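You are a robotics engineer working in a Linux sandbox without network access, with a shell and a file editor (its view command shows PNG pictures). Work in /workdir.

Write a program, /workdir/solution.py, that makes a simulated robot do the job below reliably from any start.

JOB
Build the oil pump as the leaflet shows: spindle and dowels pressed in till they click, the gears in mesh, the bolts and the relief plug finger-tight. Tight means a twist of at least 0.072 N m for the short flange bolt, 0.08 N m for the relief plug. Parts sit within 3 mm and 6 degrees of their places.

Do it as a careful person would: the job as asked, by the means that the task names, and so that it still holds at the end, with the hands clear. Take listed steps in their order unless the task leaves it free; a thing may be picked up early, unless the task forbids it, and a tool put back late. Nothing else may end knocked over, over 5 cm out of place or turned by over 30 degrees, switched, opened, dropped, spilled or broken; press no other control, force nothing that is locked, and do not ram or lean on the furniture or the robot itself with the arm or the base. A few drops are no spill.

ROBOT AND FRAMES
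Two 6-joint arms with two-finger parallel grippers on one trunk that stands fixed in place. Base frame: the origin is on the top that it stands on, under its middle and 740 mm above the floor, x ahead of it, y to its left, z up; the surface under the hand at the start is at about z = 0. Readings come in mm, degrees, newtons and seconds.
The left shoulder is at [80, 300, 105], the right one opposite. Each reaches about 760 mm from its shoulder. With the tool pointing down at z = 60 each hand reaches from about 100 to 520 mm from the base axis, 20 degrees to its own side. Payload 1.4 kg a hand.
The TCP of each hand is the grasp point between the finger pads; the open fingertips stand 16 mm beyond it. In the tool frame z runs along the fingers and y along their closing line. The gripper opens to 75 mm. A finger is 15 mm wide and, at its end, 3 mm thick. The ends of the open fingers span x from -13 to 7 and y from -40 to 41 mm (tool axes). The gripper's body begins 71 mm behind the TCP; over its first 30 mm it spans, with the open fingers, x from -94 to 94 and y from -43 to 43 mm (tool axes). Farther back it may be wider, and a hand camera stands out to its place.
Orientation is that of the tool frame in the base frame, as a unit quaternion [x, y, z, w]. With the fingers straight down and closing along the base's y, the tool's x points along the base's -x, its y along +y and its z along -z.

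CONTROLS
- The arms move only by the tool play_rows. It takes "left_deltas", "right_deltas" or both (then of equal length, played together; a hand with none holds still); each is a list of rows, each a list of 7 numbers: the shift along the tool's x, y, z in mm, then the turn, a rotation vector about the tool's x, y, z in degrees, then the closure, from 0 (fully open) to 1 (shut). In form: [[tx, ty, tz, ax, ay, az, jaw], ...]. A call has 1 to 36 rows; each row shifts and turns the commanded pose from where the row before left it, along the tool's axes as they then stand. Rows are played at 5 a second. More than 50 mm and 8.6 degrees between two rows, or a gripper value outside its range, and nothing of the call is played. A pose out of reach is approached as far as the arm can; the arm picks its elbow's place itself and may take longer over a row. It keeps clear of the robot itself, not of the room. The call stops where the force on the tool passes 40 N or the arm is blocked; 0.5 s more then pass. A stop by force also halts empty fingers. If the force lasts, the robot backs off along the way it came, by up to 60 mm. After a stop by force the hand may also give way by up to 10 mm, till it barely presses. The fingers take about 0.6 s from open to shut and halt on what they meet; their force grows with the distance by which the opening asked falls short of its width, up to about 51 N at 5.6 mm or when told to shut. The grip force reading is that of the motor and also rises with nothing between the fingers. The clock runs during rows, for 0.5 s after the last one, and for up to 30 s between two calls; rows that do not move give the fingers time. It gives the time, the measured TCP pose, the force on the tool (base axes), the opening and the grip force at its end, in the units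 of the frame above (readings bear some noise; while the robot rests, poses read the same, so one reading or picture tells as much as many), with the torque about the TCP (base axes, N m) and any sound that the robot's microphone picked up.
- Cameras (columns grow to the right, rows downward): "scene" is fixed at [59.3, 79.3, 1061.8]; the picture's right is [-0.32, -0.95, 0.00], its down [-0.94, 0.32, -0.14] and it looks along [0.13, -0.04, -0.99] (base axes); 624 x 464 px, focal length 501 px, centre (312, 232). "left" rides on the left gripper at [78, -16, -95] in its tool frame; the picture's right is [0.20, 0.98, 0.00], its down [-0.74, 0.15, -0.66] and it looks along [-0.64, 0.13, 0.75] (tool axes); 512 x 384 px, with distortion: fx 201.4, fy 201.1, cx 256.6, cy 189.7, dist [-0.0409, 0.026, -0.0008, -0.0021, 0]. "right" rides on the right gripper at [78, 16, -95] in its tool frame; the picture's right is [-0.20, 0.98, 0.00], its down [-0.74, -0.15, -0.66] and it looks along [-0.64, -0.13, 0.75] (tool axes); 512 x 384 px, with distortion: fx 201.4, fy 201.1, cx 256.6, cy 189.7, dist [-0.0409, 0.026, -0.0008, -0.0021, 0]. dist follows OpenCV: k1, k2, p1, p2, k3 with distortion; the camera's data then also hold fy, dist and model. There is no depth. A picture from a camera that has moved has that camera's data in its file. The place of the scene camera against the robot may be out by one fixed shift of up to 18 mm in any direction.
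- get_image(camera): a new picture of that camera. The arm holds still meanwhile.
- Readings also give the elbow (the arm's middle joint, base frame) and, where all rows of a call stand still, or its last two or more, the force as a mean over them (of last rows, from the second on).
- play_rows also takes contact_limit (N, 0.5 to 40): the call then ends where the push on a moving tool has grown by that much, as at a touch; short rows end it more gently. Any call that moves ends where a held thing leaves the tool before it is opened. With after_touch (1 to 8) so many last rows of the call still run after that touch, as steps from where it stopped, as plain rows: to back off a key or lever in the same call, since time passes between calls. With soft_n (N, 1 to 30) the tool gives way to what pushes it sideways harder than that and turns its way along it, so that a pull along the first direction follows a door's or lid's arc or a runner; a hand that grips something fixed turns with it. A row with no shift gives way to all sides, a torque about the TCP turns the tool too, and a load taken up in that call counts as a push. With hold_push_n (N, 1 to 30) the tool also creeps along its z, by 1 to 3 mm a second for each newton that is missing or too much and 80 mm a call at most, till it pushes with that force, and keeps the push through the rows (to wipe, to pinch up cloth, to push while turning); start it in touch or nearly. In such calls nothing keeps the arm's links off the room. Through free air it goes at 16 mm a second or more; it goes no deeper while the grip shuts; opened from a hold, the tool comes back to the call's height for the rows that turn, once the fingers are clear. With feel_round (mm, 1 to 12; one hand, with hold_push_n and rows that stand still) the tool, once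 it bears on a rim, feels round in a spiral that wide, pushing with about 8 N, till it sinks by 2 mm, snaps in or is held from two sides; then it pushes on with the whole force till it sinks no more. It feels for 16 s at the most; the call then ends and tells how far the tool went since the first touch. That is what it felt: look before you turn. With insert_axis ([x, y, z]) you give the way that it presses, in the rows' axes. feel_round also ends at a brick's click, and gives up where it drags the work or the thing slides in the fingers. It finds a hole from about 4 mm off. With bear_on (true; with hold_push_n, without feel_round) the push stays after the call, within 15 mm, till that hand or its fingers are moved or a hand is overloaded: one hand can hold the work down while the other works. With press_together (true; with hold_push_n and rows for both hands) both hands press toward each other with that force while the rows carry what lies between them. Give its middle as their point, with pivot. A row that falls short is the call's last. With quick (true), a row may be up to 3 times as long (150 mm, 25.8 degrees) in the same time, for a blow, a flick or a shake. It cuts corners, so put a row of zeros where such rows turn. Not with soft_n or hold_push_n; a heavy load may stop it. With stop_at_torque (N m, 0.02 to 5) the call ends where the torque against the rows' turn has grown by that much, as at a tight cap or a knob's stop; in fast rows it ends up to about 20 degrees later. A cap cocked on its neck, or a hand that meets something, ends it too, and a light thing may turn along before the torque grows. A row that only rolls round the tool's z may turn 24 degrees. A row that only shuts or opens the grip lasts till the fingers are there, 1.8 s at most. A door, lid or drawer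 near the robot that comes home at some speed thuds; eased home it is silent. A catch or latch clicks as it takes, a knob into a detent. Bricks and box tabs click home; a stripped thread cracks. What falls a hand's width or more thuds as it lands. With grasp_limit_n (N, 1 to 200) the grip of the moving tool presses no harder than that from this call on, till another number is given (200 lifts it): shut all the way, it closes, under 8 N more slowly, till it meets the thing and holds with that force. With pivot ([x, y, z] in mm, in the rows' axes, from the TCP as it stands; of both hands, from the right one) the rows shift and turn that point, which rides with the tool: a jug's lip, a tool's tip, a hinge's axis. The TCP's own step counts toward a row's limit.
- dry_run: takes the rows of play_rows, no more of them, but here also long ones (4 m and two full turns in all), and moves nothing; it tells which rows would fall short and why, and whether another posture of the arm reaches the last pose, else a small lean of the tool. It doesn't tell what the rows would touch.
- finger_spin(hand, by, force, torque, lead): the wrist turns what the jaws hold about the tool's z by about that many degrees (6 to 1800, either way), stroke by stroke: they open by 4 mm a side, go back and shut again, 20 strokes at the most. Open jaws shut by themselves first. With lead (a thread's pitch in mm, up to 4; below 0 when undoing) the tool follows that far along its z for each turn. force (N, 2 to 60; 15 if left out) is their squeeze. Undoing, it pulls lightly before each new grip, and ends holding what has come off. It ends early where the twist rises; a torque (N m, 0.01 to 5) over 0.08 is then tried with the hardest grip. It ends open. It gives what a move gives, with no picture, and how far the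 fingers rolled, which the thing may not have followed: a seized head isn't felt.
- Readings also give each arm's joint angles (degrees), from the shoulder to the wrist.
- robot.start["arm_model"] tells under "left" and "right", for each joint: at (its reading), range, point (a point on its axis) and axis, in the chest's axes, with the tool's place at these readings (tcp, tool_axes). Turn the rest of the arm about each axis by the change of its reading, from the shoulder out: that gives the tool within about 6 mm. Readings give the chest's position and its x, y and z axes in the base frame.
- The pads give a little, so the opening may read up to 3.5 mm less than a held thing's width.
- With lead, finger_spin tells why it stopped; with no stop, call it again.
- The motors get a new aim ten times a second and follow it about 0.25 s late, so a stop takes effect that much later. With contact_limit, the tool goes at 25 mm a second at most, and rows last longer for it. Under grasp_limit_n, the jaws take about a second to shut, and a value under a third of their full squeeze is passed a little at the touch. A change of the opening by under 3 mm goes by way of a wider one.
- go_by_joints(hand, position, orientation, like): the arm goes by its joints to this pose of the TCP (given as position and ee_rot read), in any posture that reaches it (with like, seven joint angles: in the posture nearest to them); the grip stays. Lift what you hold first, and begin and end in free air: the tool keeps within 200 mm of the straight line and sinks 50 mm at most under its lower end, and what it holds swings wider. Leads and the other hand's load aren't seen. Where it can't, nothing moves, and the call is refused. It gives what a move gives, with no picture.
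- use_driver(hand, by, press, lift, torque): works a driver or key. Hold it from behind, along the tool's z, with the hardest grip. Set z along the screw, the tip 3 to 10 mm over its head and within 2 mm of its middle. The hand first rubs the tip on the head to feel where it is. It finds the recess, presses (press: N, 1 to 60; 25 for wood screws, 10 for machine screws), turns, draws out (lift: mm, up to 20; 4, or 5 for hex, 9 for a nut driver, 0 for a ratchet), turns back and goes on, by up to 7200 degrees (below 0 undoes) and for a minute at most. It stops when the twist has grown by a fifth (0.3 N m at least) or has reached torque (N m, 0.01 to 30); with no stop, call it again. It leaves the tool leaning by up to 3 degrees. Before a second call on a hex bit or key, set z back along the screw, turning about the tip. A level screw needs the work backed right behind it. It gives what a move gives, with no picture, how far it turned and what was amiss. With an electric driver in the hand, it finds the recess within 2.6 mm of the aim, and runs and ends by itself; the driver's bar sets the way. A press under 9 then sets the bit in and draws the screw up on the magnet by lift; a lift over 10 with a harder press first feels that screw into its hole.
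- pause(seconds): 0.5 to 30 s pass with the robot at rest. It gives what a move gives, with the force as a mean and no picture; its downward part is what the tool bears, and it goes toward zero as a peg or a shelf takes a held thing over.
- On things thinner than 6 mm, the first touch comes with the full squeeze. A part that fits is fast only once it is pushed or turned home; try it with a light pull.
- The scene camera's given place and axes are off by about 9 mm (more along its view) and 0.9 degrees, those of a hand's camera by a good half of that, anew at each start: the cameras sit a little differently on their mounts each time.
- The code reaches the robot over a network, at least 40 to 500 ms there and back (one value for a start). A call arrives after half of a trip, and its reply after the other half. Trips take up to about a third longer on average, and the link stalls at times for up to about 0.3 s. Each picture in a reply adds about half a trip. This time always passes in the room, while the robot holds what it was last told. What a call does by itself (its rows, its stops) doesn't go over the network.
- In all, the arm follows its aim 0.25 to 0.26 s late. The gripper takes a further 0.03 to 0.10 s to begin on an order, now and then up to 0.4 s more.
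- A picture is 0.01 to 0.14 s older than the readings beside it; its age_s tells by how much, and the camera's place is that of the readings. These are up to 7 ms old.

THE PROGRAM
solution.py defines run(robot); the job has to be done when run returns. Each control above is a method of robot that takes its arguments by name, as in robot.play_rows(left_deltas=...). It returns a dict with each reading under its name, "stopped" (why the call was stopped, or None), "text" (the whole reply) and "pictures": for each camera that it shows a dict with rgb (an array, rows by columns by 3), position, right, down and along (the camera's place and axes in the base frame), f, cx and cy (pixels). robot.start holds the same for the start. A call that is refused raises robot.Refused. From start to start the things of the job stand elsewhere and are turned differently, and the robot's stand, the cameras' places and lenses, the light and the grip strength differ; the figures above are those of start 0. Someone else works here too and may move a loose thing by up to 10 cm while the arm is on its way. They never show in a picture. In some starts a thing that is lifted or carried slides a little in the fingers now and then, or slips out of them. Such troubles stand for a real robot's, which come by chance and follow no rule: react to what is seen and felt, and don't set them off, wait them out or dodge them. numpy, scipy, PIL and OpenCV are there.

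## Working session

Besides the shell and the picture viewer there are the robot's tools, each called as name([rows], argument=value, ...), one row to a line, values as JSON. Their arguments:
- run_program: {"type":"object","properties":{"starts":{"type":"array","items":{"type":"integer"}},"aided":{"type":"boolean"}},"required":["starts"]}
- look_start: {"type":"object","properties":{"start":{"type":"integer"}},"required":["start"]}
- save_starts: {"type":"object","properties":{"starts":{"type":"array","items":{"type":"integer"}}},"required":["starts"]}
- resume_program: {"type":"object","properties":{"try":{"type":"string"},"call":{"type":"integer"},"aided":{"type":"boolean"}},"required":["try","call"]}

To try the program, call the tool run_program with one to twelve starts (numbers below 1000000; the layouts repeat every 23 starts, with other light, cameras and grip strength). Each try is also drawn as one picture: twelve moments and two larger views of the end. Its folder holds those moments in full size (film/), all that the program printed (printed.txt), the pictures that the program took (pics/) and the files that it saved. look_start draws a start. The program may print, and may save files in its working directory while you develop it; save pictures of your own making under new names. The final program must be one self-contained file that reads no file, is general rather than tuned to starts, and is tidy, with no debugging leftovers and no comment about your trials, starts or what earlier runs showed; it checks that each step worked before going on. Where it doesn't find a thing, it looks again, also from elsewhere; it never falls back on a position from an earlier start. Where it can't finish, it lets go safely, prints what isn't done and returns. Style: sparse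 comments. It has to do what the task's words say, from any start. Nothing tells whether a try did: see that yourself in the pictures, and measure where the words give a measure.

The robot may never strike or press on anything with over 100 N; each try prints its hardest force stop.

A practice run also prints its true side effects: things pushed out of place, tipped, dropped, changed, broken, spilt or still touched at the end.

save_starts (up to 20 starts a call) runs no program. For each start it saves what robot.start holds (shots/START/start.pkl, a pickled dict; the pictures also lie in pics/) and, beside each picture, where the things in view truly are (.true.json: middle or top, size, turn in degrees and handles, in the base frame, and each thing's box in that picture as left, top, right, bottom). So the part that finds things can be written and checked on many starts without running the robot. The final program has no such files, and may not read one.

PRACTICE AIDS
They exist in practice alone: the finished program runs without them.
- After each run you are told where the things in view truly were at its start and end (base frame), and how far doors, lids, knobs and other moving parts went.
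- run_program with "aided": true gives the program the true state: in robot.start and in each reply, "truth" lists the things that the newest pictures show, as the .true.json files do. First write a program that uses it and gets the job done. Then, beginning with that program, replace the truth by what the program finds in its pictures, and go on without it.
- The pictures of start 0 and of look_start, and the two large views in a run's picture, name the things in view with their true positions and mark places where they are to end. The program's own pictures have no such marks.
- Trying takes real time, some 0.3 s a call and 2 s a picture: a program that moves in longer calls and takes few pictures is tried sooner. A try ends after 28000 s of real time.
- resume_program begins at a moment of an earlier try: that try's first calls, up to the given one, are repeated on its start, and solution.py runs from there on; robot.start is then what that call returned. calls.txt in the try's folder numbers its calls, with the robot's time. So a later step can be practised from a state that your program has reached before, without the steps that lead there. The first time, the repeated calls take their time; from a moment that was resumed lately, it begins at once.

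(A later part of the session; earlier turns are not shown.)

```bash
cd /workdir; cat src/g_parts.py src/i_rig.py
```

```text
# ------------------------------------------------------------------ things

MAT, STEEL, BLACK, GOLD, BLUE, COPPER, FLANK, MIRROR = range(8)


def circle(radius):
    angles = np.arange(0, 360, 20) * DEG
    return radius * np.column_stack([np.cos(angles), np.sin(angles)])


def hexagon(flats):
    angles = np.arange(30, 360, 60) * DEG
    return flats / math.sqrt(3) * np.column_stack([np.cos(angles), np.sin(angles)])


def gear_outline():
    half = np.array([[11.0, -2.0, 0], [15.3, -2.5, 0], [19.2, -0.7, 0]])
    tooth = np.vstack([half, half[::-1] * [1, -1, 1]])
    return np.vstack([tooth @ rot_z(k * TOOTH).T for k in range(9)])[:, :2]


def oblong(half_x, half_y):
    return box_corners((-half_x, -half_y), (half_x, half_y))


def leaflet_edges():
    edges = Edges([(x, 0, 0) for x in range(-200, 201, 16)], [(0, -1, 0)] * 26, SOLID)
    for s, z in itertools.product((-1, 1), np.repeat([12, 39, 66, 99], 3)):
        edges += Edges([(s * 210, 0.463 * z, z)], [(s, 0, 0)], BRIGHT, [(0, 0.42, 0.907)])
    return edges


def holes(places, z, radius):
    return functools.reduce(Edges.__add__, [ring(x, y, z, radius, DARK) for x, y in places])


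class Kind:
    """A sort of thing: slices from its foot up, each with two heights, an outline and materials."""

    def __init__(self, name, slices, count=1, period=None, tilts=(0,), edges=None):
        self.name, self.slices, self.count, self.period, self.tilts, self.edges = name, slices, count, period, tilts, edges
        self.height = slices[-1][1]
        self.materials = {material for piece in slices for material in piece[3:]}
        self.hulls = [np.vstack([np.column_stack([outline, np.full(len(outline), z)]) for z in (low, high)])
                      for low, high, outline, *_ in slices]
        self.corners = np.vstack(self.hulls)
        self.box = box_corners(self.corners.min(0), self.corners.max(0))
        self.radius = length(self.corners - self.height / 2 * UP).max()

    def middle(self, pose):
        return apply(pose, self.height / 2 * UP)

    def resting(self, place, yaw=0.0, tilt=0.0):
        """The pose with the middle over a place and the lowest point level with it."""
        pose = frame(rotation=rot_z(yaw) @ rot([0, tilt, 0])) @ frame(-self.height / 2 * UP)
        return shifted(pose, place - apply(pose, self.corners)[:, 2].min() * UP)

    def slabs(self, pose):
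        slabs = []
        for hull in self.hulls:
            middle, half = hull.mean(0), np.ptp(hull, axis=0) / 2
            radius = length((hull - middle)[:, :2]).max()
            sizes = (*half, 5) if len(hull) == 8 else (radius, radius, half[2], radius)
            slabs.append((inverse(pose @ frame(middle)), sizes))
        return slabs

    def draw(self, labels, pixels, eye_height):
        ends = np.cumsum([2 * len(outline) for _, _, outline, _, _ in self.slices])[:-1]
        pieces = zip(self.slices, np.split(np.rint(np.clip(pixels, -3000, 3000) * 8).astype(np.int32), ends))
        for (low, high, _, side, face), rims in sorted(pieces, key=lambda piece: -abs(piece[0][0] + piece[0][1] - 2 * eye_height)):
            under, over = np.split(rims, 2)
            if side == FLANK:
                for share in np.linspace(0, 1, 9):
                    cv2.fillPoly(labels, [(under + share * (over - under)).astype(np.int32)], side, shift=3)
            else:
                cv2.fillConvexPoly(labels, cv2.convexHull(rims), side, shift=3)
            if not low < eye_height < high:
                cv2.fillPoly(labels, [over if eye_height > high else under], face, shift=3)

    def silhouette(self, view, pose):
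        """Those rims of the slices that bound the part's picture; the pose leads into the camera's frame."""
        points, normals = [], []
        for rim in (half for hull in self.hulls for half in np.split(hull, 2)):
            for a, b in zip(rim, np.roll(rim, -1, 0)):
                count = math.ceil(length(b - a) / 1.3)
                points += [a + (b - a) * (k + 0.5) / count for k in range(count)]
                normals += [unit(np.cross(b - a, UP))] * count
        rims, drawn = Edges(points, normals, ANY), np.zeros(np.multiply(view.size[::-1], 4), np.uint8)
        self.draw(drawn, 4 * view.pixels(apply(pose, self.corners)), inverse(pose)[2, 3])
        pixels, outwards = rims.in_picture(view, pose)
        return rims[sample(drawn, 4 * (pixels + np.array([0.45, 1.2, 2.2])[:, None, None] * outwards)).max(0) == 0]


TOOTH, FLAT = 40 * DEG, 60 * DEG
BOLT_HOLES, DOWEL_HOLES = [(-39, -20), (39, 20), (-39, 20), (39, -20)], [(-44.5, 0), (44.5, 0)]
IDLER_AXIS, DRIVE_AXIS, TOWER_AXIS = (-16, 0), (16, 0), (78, 0)

DOWEL = Kind("dowel", [(0, 1.2, circle(3.8), GOLD, GOLD), (1.2, 21.8, circle(5), GOLD, GOLD),
                       (21.8, 23, circle(3.8), GOLD, GOLD)], 2, tilts=(0, 90))
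SPINDLE = Kind("spindle", [(0, 1.2, circle(4.6), MIRROR, MIRROR), (1.2, 38.3, circle(6), MIRROR, STEEL),
                           (38.3, 40, circle(4.4), STEEL, STEEL)], tilts=(0, 90))
IDLER = Kind("idler gear", [(0, 19.9, gear_outline(), FLANK, STEEL), (19.9, 20, circle(6.2), FLANK, FLANK)],
             period=TOOTH, tilts=(0, 90))
DRIVE = Kind("drive gear", [(0, 10.3, circle(6), FLANK, STEEL), (10.3, 30.3, gear_outline(), FLANK, STEEL),
                            (30.3, 55.8, circle(6), MIRROR, STEEL), (55.8, 56.5, circle(5), STEEL, STEEL)],
             period=TOOTH, tilts=(0, 52, 90, 116))
BOLT = Kind("bolt", [(0, 25, circle(4), BLACK, BLACK), (25, 27, circle(8.5), BLACK, BLACK),
                     (27, 36, hexagon(13), BLACK, BLACK)], 4, FLAT, (0, 80, 180))
PLUNGER = Kind("plunger", [(0, 17.3, circle(8), GOLD, GOLD), (17.3, 18, circle(7), GOLD, GOLD)], tilts=(0, 90))
PLUG = Kind("relief plug", [(0, 15, circle(6), BLUE, BLUE), (15, 23, circle(8), MIRROR, STEEL),
                            (23, 24.5, circle(12), COPPER, COPPER), (24.5, 36.5, hexagon(19), STEEL, STEEL)],
            period=FLAT, tilts=(0, 76, 180))
SMALL = DOWEL, SPINDLE, IDLER, DRIVE, BOLT, PLUNGER, PLUG

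POCKETS = ring(*IDLER_AXIS, 34, 19.65, ANY, 2.5) + ring(*DRIVE_AXIS, 34, 19.65, ANY, 2.5)
TOWER_BORE = holes([TOWER_AXIS], 49.2, 8.5)
BODY = Kind("pump body", [(0, 34, oblong(54, 29)), (0, 30, oblong(12, 14) + (66, 0)), (0, 49.5, circle(15) + TOWER_AXIS)],
            edges=rounded_rim(54, 29, 34, 9, SOLID) + holes(BOLT_HOLES, 34, 4.15) + holes(DOWEL_HOLES, 34, 5.15)
            + POCKETS[POCKETS.points[:, 0] * np.repeat([-1, 1], len(POCKETS.points) // 2) > 2] + TOWER_BORE)
COVER = Kind("cover", [(0, 15, oblong(54, 29))], period=2 * math.pi,
             edges=rounded_rim(54, 29, 9.4, 9.4, SOLID) + holes(BOLT_HOLES, 14.4, 4.55) + holes(DOWEL_HOLES, 9.6, 5.2)
             + ring(*IDLER_AXIS, 14.5, 6.2, BRASS) + holes([DRIVE_AXIS], 15.4, 9.9))
BOLT_RACK = Kind("bolt holder", [(0, 22, oblong(72, 42))],
                 edges=rounded_rim(72, 42, 22, 5.5, BRIGHT) + holes([(48, 0)], 22, 8.45)
                 + holes([(-46, 23), (0, 23), (-46, -23), (0, -23)], 22, 4.35))
PARTS_RACK = Kind("parts holder", [(0, 14, oblong(70, 46))],
                  edges=rounded_rim(70, 46, 14, 5.5, BRIGHT) + holes([(46, -25)], 14, 8.4)
                  + holes([(-46, 23), (46, 23)], 14, 6.35) + holes([(-46, -25), (0, -25)], 14, 5.35))
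LARGE = BODY, COVER, BOLT_RACK, PARTS_RACK

POLE = Kind("pole", [(0, 50, circle(51)), (50, 115, circle(47)), (115, 250, circle(29)), (250, 700, circle(29))],
            edges=ring(0, 0, 0, 48.5, SOLID, 3))
PLATE = Kind("base plate", [(0, 3, oblong(38, 102))], edges=rounded_rim(36, 100, 2, 6, SOLID))


def evidence(cues):
    """For each material, from -1 to 1, how much more a pixel looks like it than like the mat."""
    dark, solid, yellow = np.moveaxis(cues, -1, 0)
    mat = ((solid < 0.25) & (dark < 0.55) & (abs(yellow) < 0.08)).astype(np.float32)
    dark = dark - cv2.GaussianBlur(mat * dark, (0, 0), 7) / (cv2.GaussianBlur(mat, (0, 0), 7) + 0.02)
    tinted = 4 * np.maximum(abs(yellow) - 0.08, 0)
    black = (dark + 0.5 * np.minimum(solid, 1)) / 0.9 - tinted
    steel = np.minimum(solid / 0.95, 1) - 1.5 * np.maximum(dark - 0.3, 0) - np.maximum(solid - 1.15, 0) - tinted
    amounts = [0 * dark + 0.5, steel, black, yellow / 0.46, -yellow / 0.34, solid / 1.6 - tinted / 2, black, steel]
    return 2 * np.clip(amounts, 0, 1) - 1


class Patch:
    """The piece of a picture round a place, enlarged, to compare drawn parts with."""

    def __init__(self, view, place, radius, cell=0.3):
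        self.view = view
        pixels = view.project(place + radius * np.vstack([np.eye(3), -np.eye(3), box_corners([-0.6] * 3, [0.6] * 3)]))
        self.low = np.clip(pixels.min(0), 0, np.subtract(view.size, 4)).astype(int)
        high = np.clip(pixels.max(0), self.low + 4, view.size).astype(int)
        cut = np.s_[self.low[1]:high[1], self.low[0]:high[0]]
        self.zoom = int(np.clip(round(length(place - view.pose[:3, 3]) / view.focal[0] / cell), 2, 4))
        gains = evidence(view.cues[cut])
        telling = (view.plain[cut] > 0) | (gains[STEEL:FLANK].max(0) < -0.2) | (gains[[GOLD, BLUE]].max(0) > -0.2)
        self.free = cv2.resize(telling.astype(np.uint8), None, fx=self.zoom, fy=self.zoom, interpolation=cv2.INTER_NEAREST)
        self.gains = [cv2.resize(cv2.GaussianBlur(gain * telling, (0, 0), 0.6), None, fx=self.zoom, fy=self.zoom) for gain in gains]

    def compare(self, kind, pose):
        """The evidence for a part in this pose and the most that there could be, in pixels."""
        pixels = (self.view.project(apply(pose, kind.corners)) - self.low + 0.5) * self.zoom - 0.5
        low, high = (np.clip(bound, 0, self.free.shape[::-1]).astype(int) for bound in (pixels.min(0), pixels.max(0) + 2))
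        if (high <= low).any():
            return np.zeros(2)
        cut = np.s_[low[1]:high[1], low[0]:high[0]]
        labels = np.zeros((high - low)[::-1], np.uint8)
        kind.draw(labels, pixels - low, (self.view.pose[:3, 3] - pose[:3, 3]) @ pose[:3, 2])
        labels *= self.free[cut]
        total = np.zeros(2)
        for material in kind.materials:
            inside = labels == material
            weight = {FLANK: 0.3, MIRROR: 1 - abs(pose[2, 2])}.get(material, 1.0)
            total += weight * np.array([self.gains[material][cut][inside].sum(), np.count_nonzero(inside)])
        return total / self.zoom ** 2


def fit_part(kind, patches, posed, starts, steps, doubt=None, effort=150):
    """Tunes the numbers that posed turns into a pose; gives them, the evidence and its most."""
    def totals(numbers):
        return sum((patch.compare(kind, posed(numbers)) for patch in patches), np.zeros(2))

    def cost(numbers):
        return (doubt(numbers) if doubt else 0) - totals(numbers)[0]

    numbers = min(np.array(starts, float), key=cost)
    for size in (1.0, -0.3):
        simplex = numbers + size * np.vstack([np.zeros(len(steps)), np.diag(steps)])
        options = dict(initial_simplex=simplex, maxfev=effort // 2, xatol=0.02, fatol=0.2)
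        numbers = optimize.minimize(cost, numbers, method="Nelder-Mead", options=options).x
    return numbers, *totals(numbers)


def resting_pose(kind, tilt, numbers):
    return kind.resting(np.array([numbers[0], numbers[1], 0]), numbers[2] / 12, tilt)


# ------------------------------------------------------ moving and looking

FLOOR, CARRY = 57.0, 76.0  # no loose part is taller than the first; hands and loads travel above the second
STATIONS = np.array([[46, -31, 107, 79, 12, -108], [7, 7, 95, 82, 42, -104], [27, -8, 104, 83, -27, 56],
                     [-12, -7, 111, 72, -47, 81], [-29, -20, 123, 53, -28, 111], [-7, 5, 96, 77, -30, 104],
                     [49, 2, 98, 79, -35, 114], [94, -43, 127, 78, -20, 111]]) * DEG
PARKED = np.array([72, -22, 112, 84, 0, 108]) * DEG
MIRRORED = {"left": np.ones(6), "right": np.array([-1, 1, 1, 1, -1, -1.0])}


class Rig:
    """Both arms, and the bench as they have seen it."""

    def __init__(self, robot):
        self.robot, self.readings, self.snaps, self.last_view = robot, robot.start, 0, {}
        self.arms = [Arm(self, side) for side in SIDES]
        self.bench = Bench({arm.side: arm.model for arm in self.arms})
        self.random = np.random.default_rng(0)

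    def call(self, name, **arguments):
        reply = getattr(self.robot, name)(**arguments)
        self.readings = {**self.readings, **reply}
        self.snaps += any(line.startswith("heard") and ("snap" in line or "click" in line) for line in reply["text"].splitlines())
        return reply

    def other(self, arm):
        return self.arms[arm is self.arms[0]]

    def room(self, arm, opening=None, without=None, floor=FLOOR):
        """The obstacles as they are now; with an opening, as the bare hand will find them down at its work."""
        other, load = self.other(arm), []
        posture, spheres = PARKED * MIRRORED[other.side], arm_spheres(other.side, 75)
        if opening is None:
            posture, opening = other.posture(), max(arm.opening, arm.width())
            load = [(*corner, 2) for corner in apply(arm.load.hold, arm.load.kind.box)] if arm.load else []
        else:
            floor = -10.0
        spheres = spheres[spheres[:, 4] > 4]
        return Room(arm.model, arm_spheres(arm.side, opening, load), (other.model.centres(posture, spheres), spheres[:, 4]),
                    self.bench.slabs(without), self.bench.leaflet, self.bench.walls, floor)

    def travel(self, arm, posture, floor=FLOOR):
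        for _ in range(3):
            room, start = self.room(arm, floor=floor), arm.posture(arm.command)
            route = room.route(start, posture) or room.route(start, posture, 6)
            if route is None:
                break
            arm.follow(route[1:])
            if length(arm.read_pose()[:3, 3] - arm.command[:3, 3]) > 8:
                arm.anchor(1)
            if length(arm.pose()[:3, 3] - arm.model.tool(posture)[:3, 3]) < 16:
                return
        raise Trouble(f"there is no free way for the {arm.side} arm")

    def park(self, arm):
        if abs(arm.posture() - PARKED * MIRRORED[arm.side]).max() > 8 * DEG:
            self.travel(arm, PARKED * MIRRORED[arm.side])

    def hover(self, arm, pose):
        """Takes the hand to carrying height over a pose, with the other arm out of its way."""
        posture = arm.model.posture(raised(pose, arm.load), 30, 1)
        if posture is None:
            raise Trouble(f"a place is out of the {arm.side} arm's reach")
        self.park(self.other(arm))
        self.travel(arm, posture)

    def rise(self, arm):
        pose = arm.pose()
        if raised(pose, arm.load)[2, 3] > pose[2, 3] + 8:
            stops = between(pose, shifted(pose, 14 * UP), 7)
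            stops += between(stops[-1], raised(pose, arm.load), 20)
            arm.play([arm.aim(stop) for stop in [pose] + stops + stops[-1:]])

    def look(self, arm):
        view = View(arm.side, self.call("get_image", camera=arm.side)["pictures"][arm.side], arm.width())
        view.arms, view.load = {each.side: each.joints() for each in self.arms}, arm.load
        if view.joints is None:
            view.joints = arm.joints()
        self.bench.prepare(view)
        self.last_view[arm.side] = view
        return view

    def survey(self, arm, scatter=0.0):
        views = []
        for k, station in enumerate(STATIONS * MIRRORED[arm.side]):
            station = np.clip(station + scatter * self.random.normal(size=6), JOINT_LOW + 4 * DEG, JOINT_HIGH - 4 * DEG)
            arm.opening = 10.5 if k % 4 else 75.0
            if self.room(arm, floor=80).clearance(station) > 8:
                with contextlib.suppress(Trouble):
                    self.travel(arm, arm.model.true_joints(station), 80)
                    views.append(self.look(arm))
        self.park(arm)
        return views

    def get_bearings(self):
        scene, views = View("scene", self.robot.start["pictures"]["scene"]), []
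        self.bench.find_leaflet(scene)
        self.bench.walls = find_walls(scene)
        for scatter in (0, 6 * DEG, 10 * DEG):
            for arm in self.arms:
                views += self.survey(arm, scatter)
            own = {arm: [view for view in views if view.camera == arm.side] for arm in self.arms}
            if min(map(len, own.values())) >= 4:
                for arm in self.arms:
                    arm.model.mount = find_mount(own[arm])
                self.bench.take_in(views)
                if self.bench.all(BODY):
                    self.bench.find_small(views)
                    self.bench.sight_small(views)
                    return
        raise Trouble("the pump body isn't to be seen")

    def view_of(self, place, bearing):
        """A close picture of a place, looking about along a bearing from the nearer arm's line to it."""
        arm = min(self.arms, key=lambda each: length(place - BASES[each.side]))
        arm.opening, outwards = 75.0, math.atan2(*(place - BASES[arm.side])[1::-1])
        self.park(self.other(arm))
        for back, turn in itertools.product((55, 120, 200), (0, 20, -20, 40, -40, 70, -70)):
            yaw = outwards + bearing + turn * DEG
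            posture = arm.model.posture(hand_down(place * [1, 1, 0] + rot_z(yaw) @ [-back, 0, 125], yaw), 16, 2)
            if posture is not None and self.room(arm).clearance(posture) > 16:
                with contextlib.suppress(Trouble):
                    self.travel(arm, posture)
                    return [self.look(arm)]
        return []

    def pictures_for(self, kind):
        """Ever wider sets of new pictures in which a missing thing may show."""
        if kind in self.bench.last_seen:
            place = self.bench.last_seen.pop(kind)
            yield [view for bearing in (-85, 0, 85) for view in self.view_of(place, bearing * DEG)]
            yield [view for arm in self.arms for view in self.park(self.other(arm)) or self.survey(arm, 2 * DEG)]
        for side in (1, -1):
            places = [np.array([x, side * y, 0.0]) for x in (120, 260, 400) for y in (60, 210, 360, 510)]
            bearings = self.random.uniform(-100, 100, len(places)) * DEG
            yield [view for place, bearing in zip(places, bearings) if self.bench.on_mat(place) > 0
                   for view in self.view_of(place, bearing)]

    def find(self, kind):
        for views in () if self.bench.all(kind) else self.pictures_for(kind):
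            self.bench.find_again(kind, views)
            if self.bench.all(kind):
                break
        if not self.bench.all(kind):
            raise Trouble(f"the {kind.name} isn't to be seen")
        return self.bench.all(kind)


def raised(pose, load):
    points = np.vstack([[TIP], apply(load.hold, load.kind.corners)]) if load else [TIP]
    return shifted(pose, (CARRY - apply(pose, points)[:, 2].min()) * UP)
```

```bash
cd /workdir; cat src/h_bench.py
```

```text
# ------------------------------------------------------- what is on the bench

class Thing:
    """Its spot is replaced whenever it may have moved."""

    def __init__(self, kind, pose):
        self.kind, self.spot = kind, Spot(pose)

    @property
    def pose(self):
        return self.spot.pose

    def middle(self):
        return self.kind.middle(self.pose)

    def tilt(self):
        return math.acos(np.clip(self.pose[2, 2], -1, 1))


def shade(view, mask, points, grow=2):
    points = apply(inverse(view.pose), points)
    points = points[points[:, 2] > 0.42 * length(points[:, :2])]
    if len(points) > 2:
        paint(mask, view.pixels(points), 0, grow)


def matlike(cues):
    dark, solid, yellow = np.moveaxis(cues, -1, 0)
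    return 1 - np.clip(np.maximum(np.maximum(solid, dark - 0.15 + solid / 2) / 0.85, abs(yellow) / 0.35), 0, 1)


def stroke(angle, half):
    end = np.rint(half * np.array([math.cos(angle), math.sin(angle)])).astype(int)
    return cv2.line(np.zeros((2 * half + 1,) * 2, np.uint8), half - end, half + end, 1)


def find_walls(view):
    """The mat's far edges as outward normals and offsets: the bench's back may rise there."""
    mat = (matlike(cv2.blur(view.cues, (5, 5))) > 0.6).astype(np.uint8)
    count, labels, stats, _ = cv2.connectedComponentsWithStats(cv2.morphologyEx(mat, cv2.MORPH_OPEN, np.ones((5, 5))))
    large = [k for k in range(1, count) if stats[k, cv2.CC_STAT_AREA] > 400]
    if not large:
        return []
    pixels = cv2.approxPolyDP(cv2.convexHull(np.argwhere(np.isin(labels, large))[:, ::-1]), 3, True)[:, 0].astype(float)
    corners, walls = view.on_plane(pixels, 0)[:, :2], []
    for k in range(len(corners)):
        normal = unit((corners[k] - corners[k - 1])[::-1] * [1, -1])
        normal *= np.sign(normal @ (corners[k] - corners.mean(0)))
        if normal[0] > 0.5 and length(corners[k] - corners[k - 1]) > 500 and view.sees((pixels[k] + pixels[k - 1]) / 2):
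            walls.append((normal, max(normal @ corners[k] + 30, 620)))
    return walls


def best_match(views, edges, poses, gap):
    """The pose at which edges agree best with many pictures, comparing so far to each side of them."""
    scores, usual = np.zeros(len(poses)), edges.moved(poses[len(poses) // 2])
    sides = np.array([[apply(pose, edges.points + s * edges.normals) for pose in poses] for s in (-gap, gap)])
    for view in views:
        inner, outer = view.project(sides)
        agree = np.clip(edge_contrast(sample(view.cues, inner), sample(view.cues, outer), edges.kinds), 0, 1)
        facing = ((view.pose[:3, 3] - usual.points) * usual.normals).sum(1) > 20
        scores += ((agree - 0.2) * view.sees(inner) * (facing | (edges.points[:, 2] > 0))).sum(1)
    return poses[scores.argmax()]


def fit_upright(views, edges, pose, span, turn):
    shifts, turns = np.linspace(-span, span, 17), np.unique(np.linspace(-turn, turn, 5))
    return best_match(views, edges, [pose @ frame((x, y, 0), rot_z(yaw)) for x in shifts for y in shifts for yaw in turns], span / 9)


class Bench:
    """Where things are, as far as the pictures have shown it."""

    LOW, HIGH, CELL = np.array([-60.0, -720.0]), np.array([720.0, 720.0]), 2.5
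    BALL = unit(np.vstack([np.eye(3), -np.eye(3), box_corners([-1] * 3, [1] * 3)])) * 1.15
    SHEET = np.array([(x, y, z) for x in range(-215, 216, 43) for z in range(0, 271, 30) for y in (0.463 * z - 5, 193 - 0.26 * z)])

    def __init__(self, models):
        self.models, self.sightings, self.things, self.fitted = models, [], [], []
        self.fixtures = [Thing(POLE, frame())] + [Thing(PLATE, frame(base)) for base in BASES.values()]
        self.leaflet, self.walls, self.mat, self.last_seen = None, [], None, {}

    def all(self, kind):
        return [thing for thing in self.things if thing.kind is kind]

    def body(self):
        return self.all(BODY)[0]

    def missing(self, kind):
        return kind.count - len(self.all(kind)) - sum(other is kind for other, _ in self.fitted)

    def seat_of(self, kind):
        return next((seat for other, seat in self.fitted if other is kind), None)

    def lose(self, kind, place):
        self.last_seen[kind] = place

    def forget(self, thing):
        self.things.remove(thing)
        self.lose(thing.kind, thing.middle())

    def put(self, kind, pose):
        tilt = min(np.multiply(kind.tilts, DEG), key=lambda each: abs(math.cos(each) - pose[2, 2]))
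        yaw = math.atan2(pose[1, 2], pose[0, 2]) if tilt else heading(pose)
        self.things.append(Thing(kind, kind.resting(kind.middle(pose) * [1, 1, 0], yaw, tilt)))

    def contents(self, without=None):
        items = [(thing.kind, thing.pose) for thing in self.things + self.fixtures if thing is not without]
        return items + [(kind, body.pose @ seat) for kind, seat in self.fitted for body in self.all(BODY)]

    def slabs(self, without=None):
        return [slab for kind, pose in self.contents(without) for slab in kind.slabs(pose)]

    def space_at(self, points, without=None):
        gaps = [slab_distance(points, self.slabs(without)), [self.on_mat(point) for point in points]]
        return np.min(gaps + ([] if self.leaflet is None else [leaflet_distance(points, self.leaflet)]), 0)

    def edges(self, kind):
        if kind is not BODY:
            return kind.edges
        lid = self.seat_of(COVER)
        edges = BODY.edges if lid is None else COVER.edges.moved(lid) + TOWER_BORE
        for part, seat in self.fitted:
            if part in (BOLT, PLUG) or lid is None and part is not SPINDLE:
                edges = edges[length((edges.points - seat[:3, 3])[:, :2]) > part.box[:, 0].max() + 1]
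        return edges

    def prepare(self, view, without=None):
        """Gives a hand's picture its true pose and marks where it shows more than mat."""
        model = self.models[view.camera]
        view.pose = model.camera(view.joints)[0]
        view.free = np.ones_like(view.free)
        hide_gripper(view, model.mount)
        for hull in view.load.kind.hulls if view.load else ():
            paint(view.free, view.pixels(apply(inverse(model.mount) @ view.load.hold, hull)), 0, 4)
        view.plain = view.free.copy()
        hulls = [apply(pose, hull) for kind, pose in self.contents(without) for hull in kind.hulls]
        for side, joints in view.arms.items():
            spheres = arm_spheres(side, 40)
            spheres = spheres[(spheres[:, 4] > 15) & (spheres[:, 0] < (3 if side == view.camera else 7))]
            centres = self.models[side].centres(self.models[side].true_joints(joints), spheres)
            hulls += [centre + radius * self.BALL for centre, radius in zip(centres, spheres[:, 4])]
        if self.leaflet is not None:
            hulls.append(apply(self.leaflet, self.SHEET))
        for hull in hulls:
            shade(view, view.plain, hull)

    def sight(self, view, thing, doubt, span):
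        """A sighting of a large thing near where it is thought to be, or None."""
        edges, pose = self.edges(thing.kind), inverse(view.pose) @ thing.pose
        pixels, normals = edges.in_picture(view, pose)
        if view.sees(pixels).mean() < 0.4 or length(pose[:3, 3]) > 480:
            return None
        spread = camera_spread(inverse(pose), doubt, doubt * DEG / 3)
        shift, _ = best_shift(view, pixels, normals, edges.kinds, span, 2)
        start = move_for_shift(view, pose, edges.points, shift, spread)
        move, information, found = fit_edges([(view, pose, edges)], spread, (7, 5, 4, 3, 2, 1.5), start)
        if found < (0.55 if thing.kind in (BODY, COVER) else 0.9):
            return None
        return Sighting(view, thing.spot, pose @ twist(move), information)

    def locate(self, view, thing):
        """Corrects a thing's place from a close picture. Gives its pose as that picture has it, or None."""
        if thing.kind in SMALL:
            return self.locate_small(view, thing)
        trial = Thing(thing.kind, thing.pose)
        sighting = self.sight(view, trial, 3, 8)
        if sighting is None:
            trial.spot.pose, score = search(view, self.edges(thing.kind), thing.pose[:2, 3] - 125, thing.pose[:2, 3] + 125)
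            sighting = self.sight(view, trial, 3, 8) if score > 0.5 else None
        if sighting is None:
            return None
        self.sightings.append(sighting)
        self.calibrate((30, 6, 4, 4))
        if sighting not in self.sightings:
            return None
        thing.spot, top = trial.spot, self.edges(thing.kind).points.mean(0)
        seen = self.models[view.camera].camera(view.joints)[0] @ sighting.pose
        return shifted(thing.pose, apply(seen, top) - apply(thing.pose, top))

    def locate_small(self, view, thing):
        kind, tilt, pose = thing.kind, thing.tilt(), thing.pose
        self.prepare(view, thing)
        yaw = math.atan2(-pose[0, 1], pose[1, 1])
        turns = np.arange(-2, 3) * kind.period / 5 if kind.period and not 0.1 < tilt < 3 else [0]
        starts = [(*(thing.middle()[:2] + shift), 12 * (yaw + turn)) for turn in turns for shift in itertools.product((0, -2.5, 2.5), repeat=2)]
        posed = functools.partial(resting_pose, kind, tilt)
        numbers, score, most = fit_part(kind, [Patch(view, thing.middle(), kind.radius + 22)], posed, starts, [1.5, 1.5, 1.5])
        if score < 0.25 * most + 3:
            return None
        thing.spot = Spot(posed(numbers))
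        return thing.pose

    def measure_load(self, view):
        """The load as it truly sits in the fingers."""
        (kind, hold), model, view = view.load, self.models[view.camera], copy.copy(view)
        view.free = np.ones_like(view.free)
        hide_gripper(view, model.mount, 2)
        tip, fits = inverse(model.mount) @ frame(TIP), []
        spread = np.array([1.0, 0.3, 1.0, 0.5 * DEG, 2.5 * DEG, (3 if kind.period == TOOTH else 0.5) * DEG])
        for x, z, lean in itertools.product((0, -2.5, 2.5), (0, 4), (0, -7, 7)):
            part = twist([x, 0, z, 0, lean * DEG, 0]) @ frame(-TIP) @ hold
            edges = Edges(kind.edges.points, kind.edges.normals, ANY) if kind is COVER else kind.silhouette(view, tip @ part)
            move, _, found = fit_edges([(view, tip, edges.moved(part))], spread, (3, 2, 1.5, 1.5))
            fits.append((found - 0.04 * np.count_nonzero([x, z, lean]), frame(TIP) @ twist(move) @ part))
        found, seen = max(fits, key=lambda fit: fit[0])
        return Load(kind, seen if found > 0.4 else hold)

    def read_idler(self, view):
        """Notes how the fitted idler's teeth stand. Tells whether they were seen."""
        seat, angles = self.seat_of(IDLER), np.arange(0, 360, 4) * DEG
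        points = seat[:3, 3] + np.array([rot_z(angle) @ (radius, 0, IDLER.height) for radius in (14, 15, 16, 17) for angle in angles])
        pixels = view.project(apply(self.body().pose, points))
        seen = view.sees(pixels)
        if seen.mean() < 0.4:
            return False
        light = -sample(view.cues, pixels[None])[0, seen, 0]
        wave = np.mean((light - light.mean()) * np.exp(9j * np.tile(angles, 4)[seen])) / (light.std() + 0.02)
        if abs(wave) > 0.25:
            seat[:3, :3] = rot_z(np.angle(wave) / 9)
        return abs(wave) > 0.25

    def shows_fitted(self, view, kind):
        if self.locate(view, self.body()) is None:
            return False
        if kind is PLUNGER:
            stuck = self.body().pose @ frame((*TOWER_AXIS, 42))
            return Patch(view, PLUNGER.middle(stuck), 30).compare(PLUNGER, stuck)[0] <= 0
        return kind is COVER or self.read_idler(view)

    def calibrate(self, rounds=(6, 4, 4)):
        if self.sightings:
            misfits = adjust(self.models, self.sightings, rounds)
            self.sightings = [s for s, misfit in zip(self.sightings, misfits) if misfit < 40]

    def find_large(self, kind, views):
        best, score = None, 0.74
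        for view in sorted(views, key=lambda view: abs(view.pose[1, 3])):
            if score < 0.88:
                middle = view.on_plane(view.centre - (0, 60), 0)[:2]
                best, score = max((best, score), search(view, self.edges(kind), middle - 240, middle + 240), key=lambda hit: hit[1])
        return best

    def find_leaflet(self, view):
        pose, score = search(view, leaflet_edges(), (300, -500), (750, 500), 4.0, np.arange(-160, -19, 1.5) * DEG)
        if score > 0.62:
            self.leaflet = pose

    def take_in(self, views):
        """Finds the large things in the first pictures and calibrates the arms on them."""
        for doubt, span, rounds in ((8, 40, (1000, 100, 20, 6, 4, 4)), (5, 20, (20, 6, 4, 4)), (3, 8, (6, 4, 4))):
            for view in views:
                self.prepare(view)
            for kind in LARGE:
                if self.missing(kind) and (pose := self.find_large(kind, views)) is not None:
                    self.things.append(Thing(kind, pose))
            large = [thing for thing in self.things if thing.kind in LARGE]
            for thing in large if self.sightings else ():
                thing.spot.pose = best_match(views, thing.kind.edges, [thing.pose, thing.pose @ HALF_TURN], 1.8)
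            self.sightings = [s for view in views for thing in large if (s := self.sight(view, thing, doubt, span))]
            self.calibrate(rounds)
            self.things = [thing for thing in self.things if any(s.spot is thing.spot for s in self.sightings)]
        for fixture in self.fixtures:
            fixture.spot.pose = fit_upright(views, fixture.kind.edges, fixture.pose, 20, 0)
        if self.leaflet is not None:
            for span, turn in ((96, 4 * DEG), (32, 2 * DEG), (12, 1 * DEG)):
                self.leaflet = fit_upright(views, leaflet_edges(), self.leaflet, span, turn)

    def unexplained(self, views):
        """Places on the mat where all pictures show something small that isn't known."""
        grid, images, peaks = ground_grid(self.LOW, self.HIGH, self.CELL), [], []
        for view in views:
            mat = matlike(view.cues)
            telling = (view.plain > 0) | (mat > 0.6)
            images.append(np.dstack([telling * (1 - mat), telling]).astype(np.float32))
        for height in (5, 19, 37):
            total = np.zeros(grid.shape[:2] + (2,), np.float32)
            for view, image in zip(views, images):
                points = apply(inverse(view.pose), grid + height * UP)
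                weight = (points[..., 2] > 0.45 * length(points)) * (length(points) < 620) * (400 / length(points)) ** 2
                total += cv2.remap(image, view.pixels(points).astype(np.float32), None, cv2.INTER_LINEAR) * weight[..., None]
            share = total[..., 0] / (total[..., 1] + 0.1)
            if self.mat is None:
                bare = cv2.erode(((share < 0.3) & (total[..., 1] > 0.3)).astype(np.uint8), np.ones((9, 9)))
                self.mat = cv2.convexHull(grid[bare > 0, :2].astype(np.float32))
            long = np.max([cv2.morphologyEx(share, cv2.MORPH_OPEN, stroke(k * 15 * DEG, 14)) for k in range(12)], 0)
            peaks.append(cv2.GaussianBlur(share - long, (0, 0), 0.8))
        peak = np.max(peaks, 0)
        labels, count = ndimage.label((peak > 0.3) & (peak > 0.7 * cv2.dilate(peak, np.ones((7, 7)))))
        places = [grid[labels == k].mean(0) for k in 1 + np.argsort(ndimage.minimum(-peak, labels, range(1, count + 1)))]
        return [place for place in places if place[0] > -15 and self.on_mat(place) > 0 and slab_distance(place + 2 * UP, self.slabs()) > 3]

    def on_mat(self, place):
        return cv2.pointPolygonTest(self.mat, (float(place[0]), float(place[1])), True)

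    def patches(self, views, place, radius, count=4):
        place = place + 15 * UP
        clear = [view for view in views if view.sees(view.project(place)) and length(view.pose[:3, 3] - place) < 620]
        around = place + 14 * self.BALL

        def worth(view):
            return sample(view.plain, view.project(around)[None]).mean() ** 2 / length(view.pose[:3, 3] - place)
        return [Patch(view, place, radius, 0.3 if len(views) == 1 else 0.5) for view in sorted(clear, key=worth)[-count:]]

    def identify(self, views, place, kinds=SMALL):
        """The small part that explains the pictures round a place best, after its quality."""
        patches, tries = self.patches(views, place, 58), []
        for kind in kinds:
            for tilt in np.multiply(kind.tilts, DEG):
                yaws = np.arange(12) * 30 * DEG if 0 < tilt < 3 else np.arange(4) * kind.period / 4 if kind.period else [0]
                starts = [(*place[:2], 12 * yaw) for yaw in yaws]
                posed = functools.partial(resting_pose, kind, tilt)
                tries.append((*fit_part(kind, patches, posed, starts, [3, 3, 3], effort=20), kind, posed))
        fits = [(*fit_part(kind, patches, posed, [numbers], [3, 3, 3], effort=100), kind, posed)
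                for numbers, _, _, kind, posed in sorted(tries, key=lambda fit: fit[1])[-5:]]
        numbers, score, most, kind, posed = max(fits, key=lambda fit: fit[1])
        return score / (most + 15) * (length(numbers[:2] - place[:2]) < 22), Thing(kind, posed(numbers))

    def find_small(self, views):
        for view in views:
            self.prepare(view)
        found = []
        for place in self.unexplained(views):
            if all(quality < 0.3 or length((thing.middle() - place)[:2]) > 12 for quality, thing in found):
                found.append(self.identify(views, place))
        for quality, thing in sorted(found, key=lambda hit: -hit[0]):
            if quality > 0.3 and self.missing(thing.kind) and slab_distance(thing.middle() * [1, 1, 0] + 2 * UP, self.slabs()) > 3:
                self.things.append(thing)
        return found

    def find_again(self, kind, views):
        if kind in SMALL:
            self.find_small(views)
        elif (pose := self.find_large(kind, views)) is not None:
            self.things.append(Thing(kind, best_match(views, self.edges(kind), [pose, pose @ HALF_TURN], 1.8)))

    def sight_small(self, views):
        """Adds the small parts to what the arms are calibrated on."""
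        for thing, view in itertools.product([thing for thing in self.things if thing.kind in SMALL], views):
            corners = view.project(apply(thing.pose, thing.kind.corners))
            if not view.sees(corners, 8).all() or length(view.pose[:3, 3] - thing.middle()) > 450:
                continue
            self.prepare(view, thing)
            if sample(view.plain, corners[None]).min() == 0:
                continue
            ray = thing.middle() - view.pose[:3, 3]
            across = np.linalg.svd(ray[None])[2][1:]
            numbers, score, most = fit_part(thing.kind, [Patch(view, thing.middle(), thing.kind.radius + 20)],
                                            lambda shift: shifted(thing.pose, shift @ across), [(0, 0)], [1.5, 1.5], effort=60)
            if score > 0.5 * most:
                slope = np.hstack([across @ thing.pose[:3, :3], np.cross(thing.kind.height / 2 * UP, across @ thing.pose[:3, :3])])
                pose = inverse(view.pose) @ shifted(thing.pose, numbers @ across)
                self.sightings.append(Sighting(view, thing.spot, pose, slope.T @ slope * (view.focal[0] / 0.3 / length(ray)) ** 2))
        self.calibrate()
```

```bash
cd /workdir; cat src/j_plan.py
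```

```text
# ---------------------------------------------------------------- planning

# From the foot: the fingertips' height on a standing part and the pads' place on a lying one.
# Then the least and most that the fingers may read on it, and how far they open to let it go.
Handling = collections.namedtuple("Handling", "tips lying least most release")
HANDLING = {DOWEL: Handling(15, 17, 6, 11, 18), SPINDLE: Handling(29, 33, 8, 13, 20),
            IDLER: Handling(12, 14, 32, 40, 46), DRIVE: Handling(42, 48, 8, 13, 22),
            BOLT: Handling(29.3, 26, 5, 18, 24), PLUNGER: Handling(11, 12, 12, 17, 25),
            PLUG: Handling(28.5, 24, 9, 25, 34), COVER: Handling(2, 0, 54, 60, 70)}

# Heights of the part's foot in the body: where it first meets something, is let go, and ends.
Step = collections.namedtuple("Step", "kind place entry depth seat")
STEPS = ([Step(DOWEL, hole, 34, 23, 23) for hole in DOWEL_HOLES]
         + [Step(SPINDLE, IDLER_AXIS, 14, 3, 3), Step(IDLER, IDLER_AXIS, 43, 25, 14),
            Step(DRIVE, DRIVE_AXIS, 23.7, 4, 4), Step(COVER, (0, 0), 60, 34, 34.3)]
         + [Step(BOLT, hole, 49, 31.5, 24) for hole in BOLT_HOLES]
         + [Step(PLUNGER, TOWER_AXIS, 49.5, 40.5, 8), Step(PLUG, TOWER_AXIS, 49.5, 31.3, 26.8)])
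PITCH = {BOLT: 1.25, PLUG: 1.5}

Reach = collections.namedtuple("Reach", "cost pose")
Grasp = collections.namedtuple("Grasp", "cost arm pose hold")
Seating = collections.namedtuple("Seating", "cost pose swing")  # swing: how far the hand can turn from there, clockwise
Placing = collections.namedtuple("Placing", "moves pose")  # moves: how often it has to be set down after this

LEANS = np.array([0, 10, -10, 20, -20, 30, -30, 37, -37, 44, -44]) * DEG


def cheapest(options):
    return min(filter(None, options), key=lambda option: option[0], default=None)


def slant(hold):
    """The lean at which the hand holds its part upright."""
    return math.atan2(-hold[0, 2], -hold[2, 2])


def squared(hold):
    """A hold once the flat pads have centred and straightened the part."""
    hold = frame(TIP, rot(np.cross(hold[:3, 2], unit(hold[:3, 2] * [1, 0, 1])))) @ frame(-TIP) @ hold
    return shifted(hold, (0, -hold[1, 3], 0))


def column(arm, room, pose, below, above, least):
    """How well the hand can move straight up and down through a pose, or None."""
    posture = arm.model.posture(pose, 3, 3)
    if posture is None:
        return None
    reached = arm.model.tool(posture)
    postures = [arm.model.posture(shifted(reached, z * UP), 12, 1) for z in (*np.arange(-below, min(above, 45), 9), above)]
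    gap = -1 if any(each is None for each in postures) else room.clearance(np.array(postures)).min()
    tilt = length(reached[:3, 2] - pose[:3, 2]) / DEG
    cramp = max(0, 12 - joint_margin(posture) / DEG)
    return Reach(5 * tilt + 0.3 * max(0, 12 - gap) ** 2 + 0.5 * cramp, reached) if gap > least else None


def ways_to_take(kind, pose, lean):
    """Sets of tool poses, each with a cost, that give the same hold on a part."""
    handling, axis = HANDLING[kind], pose[:3, 2]

    def tool(point, yaw, deeper=0):
        placed = hand_down(apply(pose, point), yaw, lean) @ frame(deeper * UP - TIP)
        return shifted(placed, max(0, 1 - apply(placed, [(-8, 0, 16), (6, 0, 16)])[:, 2].min()) * UP)

    if kind is COVER:
        return [[(abs(x) / 2, tool((x, 0, handling.tips), heading(pose) + turn))] for x in (0, 16, -16) for turn in (0, math.pi)]
    if abs(axis[2]) < 0.95:
        return [[(0, tool(handling.lying * UP, math.atan2(axis[1], axis[0]) + turn, 4))] for turn in (0, math.pi)]
    turns = np.arange(0, 360, 20 if kind is IDLER else 15) * DEG
    return [[(abs(wrap(turn, FLAT)) / DEG * (kind in PITCH), tool((handling.tips if axis[2] > 0 else 9) * UP, heading(pose) + math.pi / 2 + turn))
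             for turn in turns]]


class Planner:
    """Works out how a part gets to its seat, if need be by way of the bench and the other hand."""

    def __init__(self, rig, step, thing=None):
        self.rig, self.bench, self.step, self.kind, self.thing = rig, rig.bench, step, step.kind, thing
        release = HANDLING[step.kind].release
        self.opening = min(75, release + 12)
        self.wide = {arm: rig.room(arm, self.opening, thing) for arm in rig.arms}
        self.narrow = {arm: rig.room(arm, release, thing) for arm in rig.arms}
        self.seatings, self.moves = {}, {}

    def grasps(self, pose, leans):
        for lean, arm in itertools.product(leans, self.rig.arms):
            for ways in ways_to_take(self.kind, pose, lean):
                options, now = [], arm.pose()
                for cost, tool in ways:
                    if reach := column(arm, self.wide[arm], tool, 0, CARRY, 2.5):
                        cost += reach.cost + abs(lean) / DEG + 2 * length(tool[:3, 0] - now[:3, 0])
                        options.append(Grasp(cost, arm, reach.pose, squared(inverse(reach.pose) @ pose)))
                if options:
                    yield cheapest(options)

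    def seat_yaws(self):
        if self.kind is COVER:
            return [0.0]
        if self.kind is DRIVE:
            return np.arange(9) * TOOTH - heading(self.bench.seat_of(IDLER))
        return np.arange(0, -360, -10) * DEG

    def seating(self, arm, hold):
        """The best pose with the part just over its seat, or None."""
        key = arm, round(slant(hold) / DEG), self.kind in (COVER, DRIVE) and tuple(np.round(hold[0], 1))
        if key not in self.seatings:
            steep = abs(slant(hold)) > (6 if self.kind in PITCH else 23) * DEG
            self.seatings[key] = None if steep else cheapest(self.seatings_for(arm, hold))
        return self.seatings[key]

    def seatings_for(self, arm, hold):
        step, body, reaches = self.step, self.bench.body().pose, []
        foot = apply(body, (*step.place, step.entry + 4))
        for yaw in self.seat_yaws():
            tool = frame(foot, body[:3, :3] @ rot_z(yaw)) @ inverse(hold)
            below = min(foot[2] - (step.seat if step.kind in PITCH else step.depth), apply(tool, TIP)[2] - max(step.entry, 34) - 6)
            reaches.append(column(arm, self.narrow[arm], tool, max(below, 9 * (step.kind is IDLER)), CARRY - foot[2], 1))
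        for k, reach in enumerate(reaches):
            run = list(itertools.takewhile(bool, (reaches * 2)[k:k + (19 if step.kind in PITCH else 1)]))
            flats = (len(run) - 1) // 6
            if run and (flats or step.kind not in PITCH):
                cost = max(each.cost for each in run[:6 * flats + 1]) + (60 / flats if flats else 0)
                cost += 0.06 * apply(inverse(reach.pose), body[:3, 3])[0]
                yield Seating(cost, shifted(reach.pose, foot - (reach.pose @ hold)[:3, 3]), flats * FLAT)

    def moves_from(self, pose):
        """How often a part that rests in this pose has to be set down before it can be fitted."""
        if pose[2, 2] < 0.95:
            return 2 if any(abs(slant(grasp.hold)) < 56 * DEG for grasp in self.grasps(pose, LEANS[5:])) else 9
        grasps = list(self.grasps(pose, LEANS[:1]))
        return 0 if any(grasp.cost < 16 and self.seating(grasp.arm, grasp.hold) for grasp in grasps) else 1 if grasps else 9

    def free_places(self, arm):
        places = ground_grid((110, -620), (470, 621), 20).reshape(-1, 3)
        own, far = (length(places - BASES[each.side]) for each in (arm, self.rig.other(arm)))
        space = self.bench.space_at(places, self.thing) - length(self.kind.corners[:, :2]).max()
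        worth = np.minimum(space, 60) - 0.3 * np.maximum(far - 400, 0) - 0.3 * np.maximum(own - 390, 0)
        worth[(space < 14) | (own < 190) | (own > 465)] = -np.inf
        for _ in range(24):
            if worth.max() > -np.inf:
                place = places[worth.argmax()]
                worth[length(places - place) < 45] = -np.inf
                yield place

    def placing(self, arm, hold):
        """The best way to set a held part down, or None."""
        for tilt in np.multiply(self.kind.tilts[:2], DEG * np.sign(slant(hold))):
            if abs(slant(hold) - tilt) < 62 * DEG:
                break
        else:
            return None
        best, places = None, list(self.free_places(arm))
        for k, place in enumerate(places):
            reaches = []
            for yaw in np.arange(0, 360, 15) * DEG:
                tool = hand_down((0, 0, 0), yaw, slant(hold) - tilt)
                lowest = apply(tool @ hold, self.kind.corners)[:, 2].min()
                tool = shifted(tool, place - (*self.kind.middle(tool @ hold)[:2], lowest))
                reaches.append(column(arm, self.wide[arm], tool, 0, CARRY, 5))
            for reach in sorted(filter(None, reaches), key=lambda each: each.cost)[:24 if self.kind is COVER or tilt else 1]:
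                best = cheapest([best, Placing(self.moves_from(reach.pose @ hold) + reach.cost / 100, reach.pose)])
                if best.moves < (2.1 if tilt else 0.04 + 0.02 * k):
                    return best
        return best

    def direct_grasp(self):
        for leans in (LEANS[:1], LEANS[1:5] if self.thing.tilt() < 0.3 else LEANS[1:]):
            best = cheapest(grasp._replace(cost=grasp.cost + seating.cost) for grasp in self.grasps(self.thing.pose, leans)
                            if (seating := self.seating(grasp.arm, grasp.hold)))
            if best:
                return best
        return None

    def relay_grasp(self):
        best = None
        for grasp in sorted(self.grasps(self.thing.pose, LEANS), key=lambda each: each.cost + 2 * abs(slant(each.hold)) / DEG)[:6]:
            if placing := self.placing(grasp.arm, grasp.hold):
                best = cheapest([best, grasp._replace(cost=grasp.cost + 100 * (1 + placing.moves))])
                if placing.moves < 1:
                    break
        return best

    def viewpoint(self, arm, pose):
        """A pose near this one from which the load shows against the mat, with the body beside it."""
        view, room, body = copy.copy(self.rig.last_view[arm.side]), self.rig.room(arm), self.bench.body()
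        view.opening, view.load = arm.width(), arm.load
        self.bench.prepare(view)
        marks, options = apply(body.pose, self.bench.edges(BODY).points[::3]), []
        for radius, angle in itertools.product((25, 50, 75, 100, 130, 160), np.arange(0, 360, 20) * DEG):
            posture = arm.model.posture(shifted(raised(pose, arm.load), radius * rot_z(angle)[:, 0]), 9, 2)
            if posture is not None and room.clearance(posture) > 10:
                tool = arm.model.tool(posture)
                view.pose = tool @ arm.model.mount
                rays = apply(tool @ arm.load.hold, self.kind.box) - view.pose[:3, 3]
                behind = np.vstack([view.pose[:3, 3] + rays * (z - view.pose[2, 3]) / np.minimum(rays[:, 2:], -20) for z in (0, 16, 32, 48)])
                cost = 5 * max(0, 6 - self.bench.space_at(behind).min()) - 250 * view.sees(view.project(marks), 25).mean()
                options.append(Reach(cost + 0.2 * radius + 0.3 * length(view.pose[:3, 3] - body.pose[:3, 3]), tool))
        return cheapest(options).pose if options else pose
```

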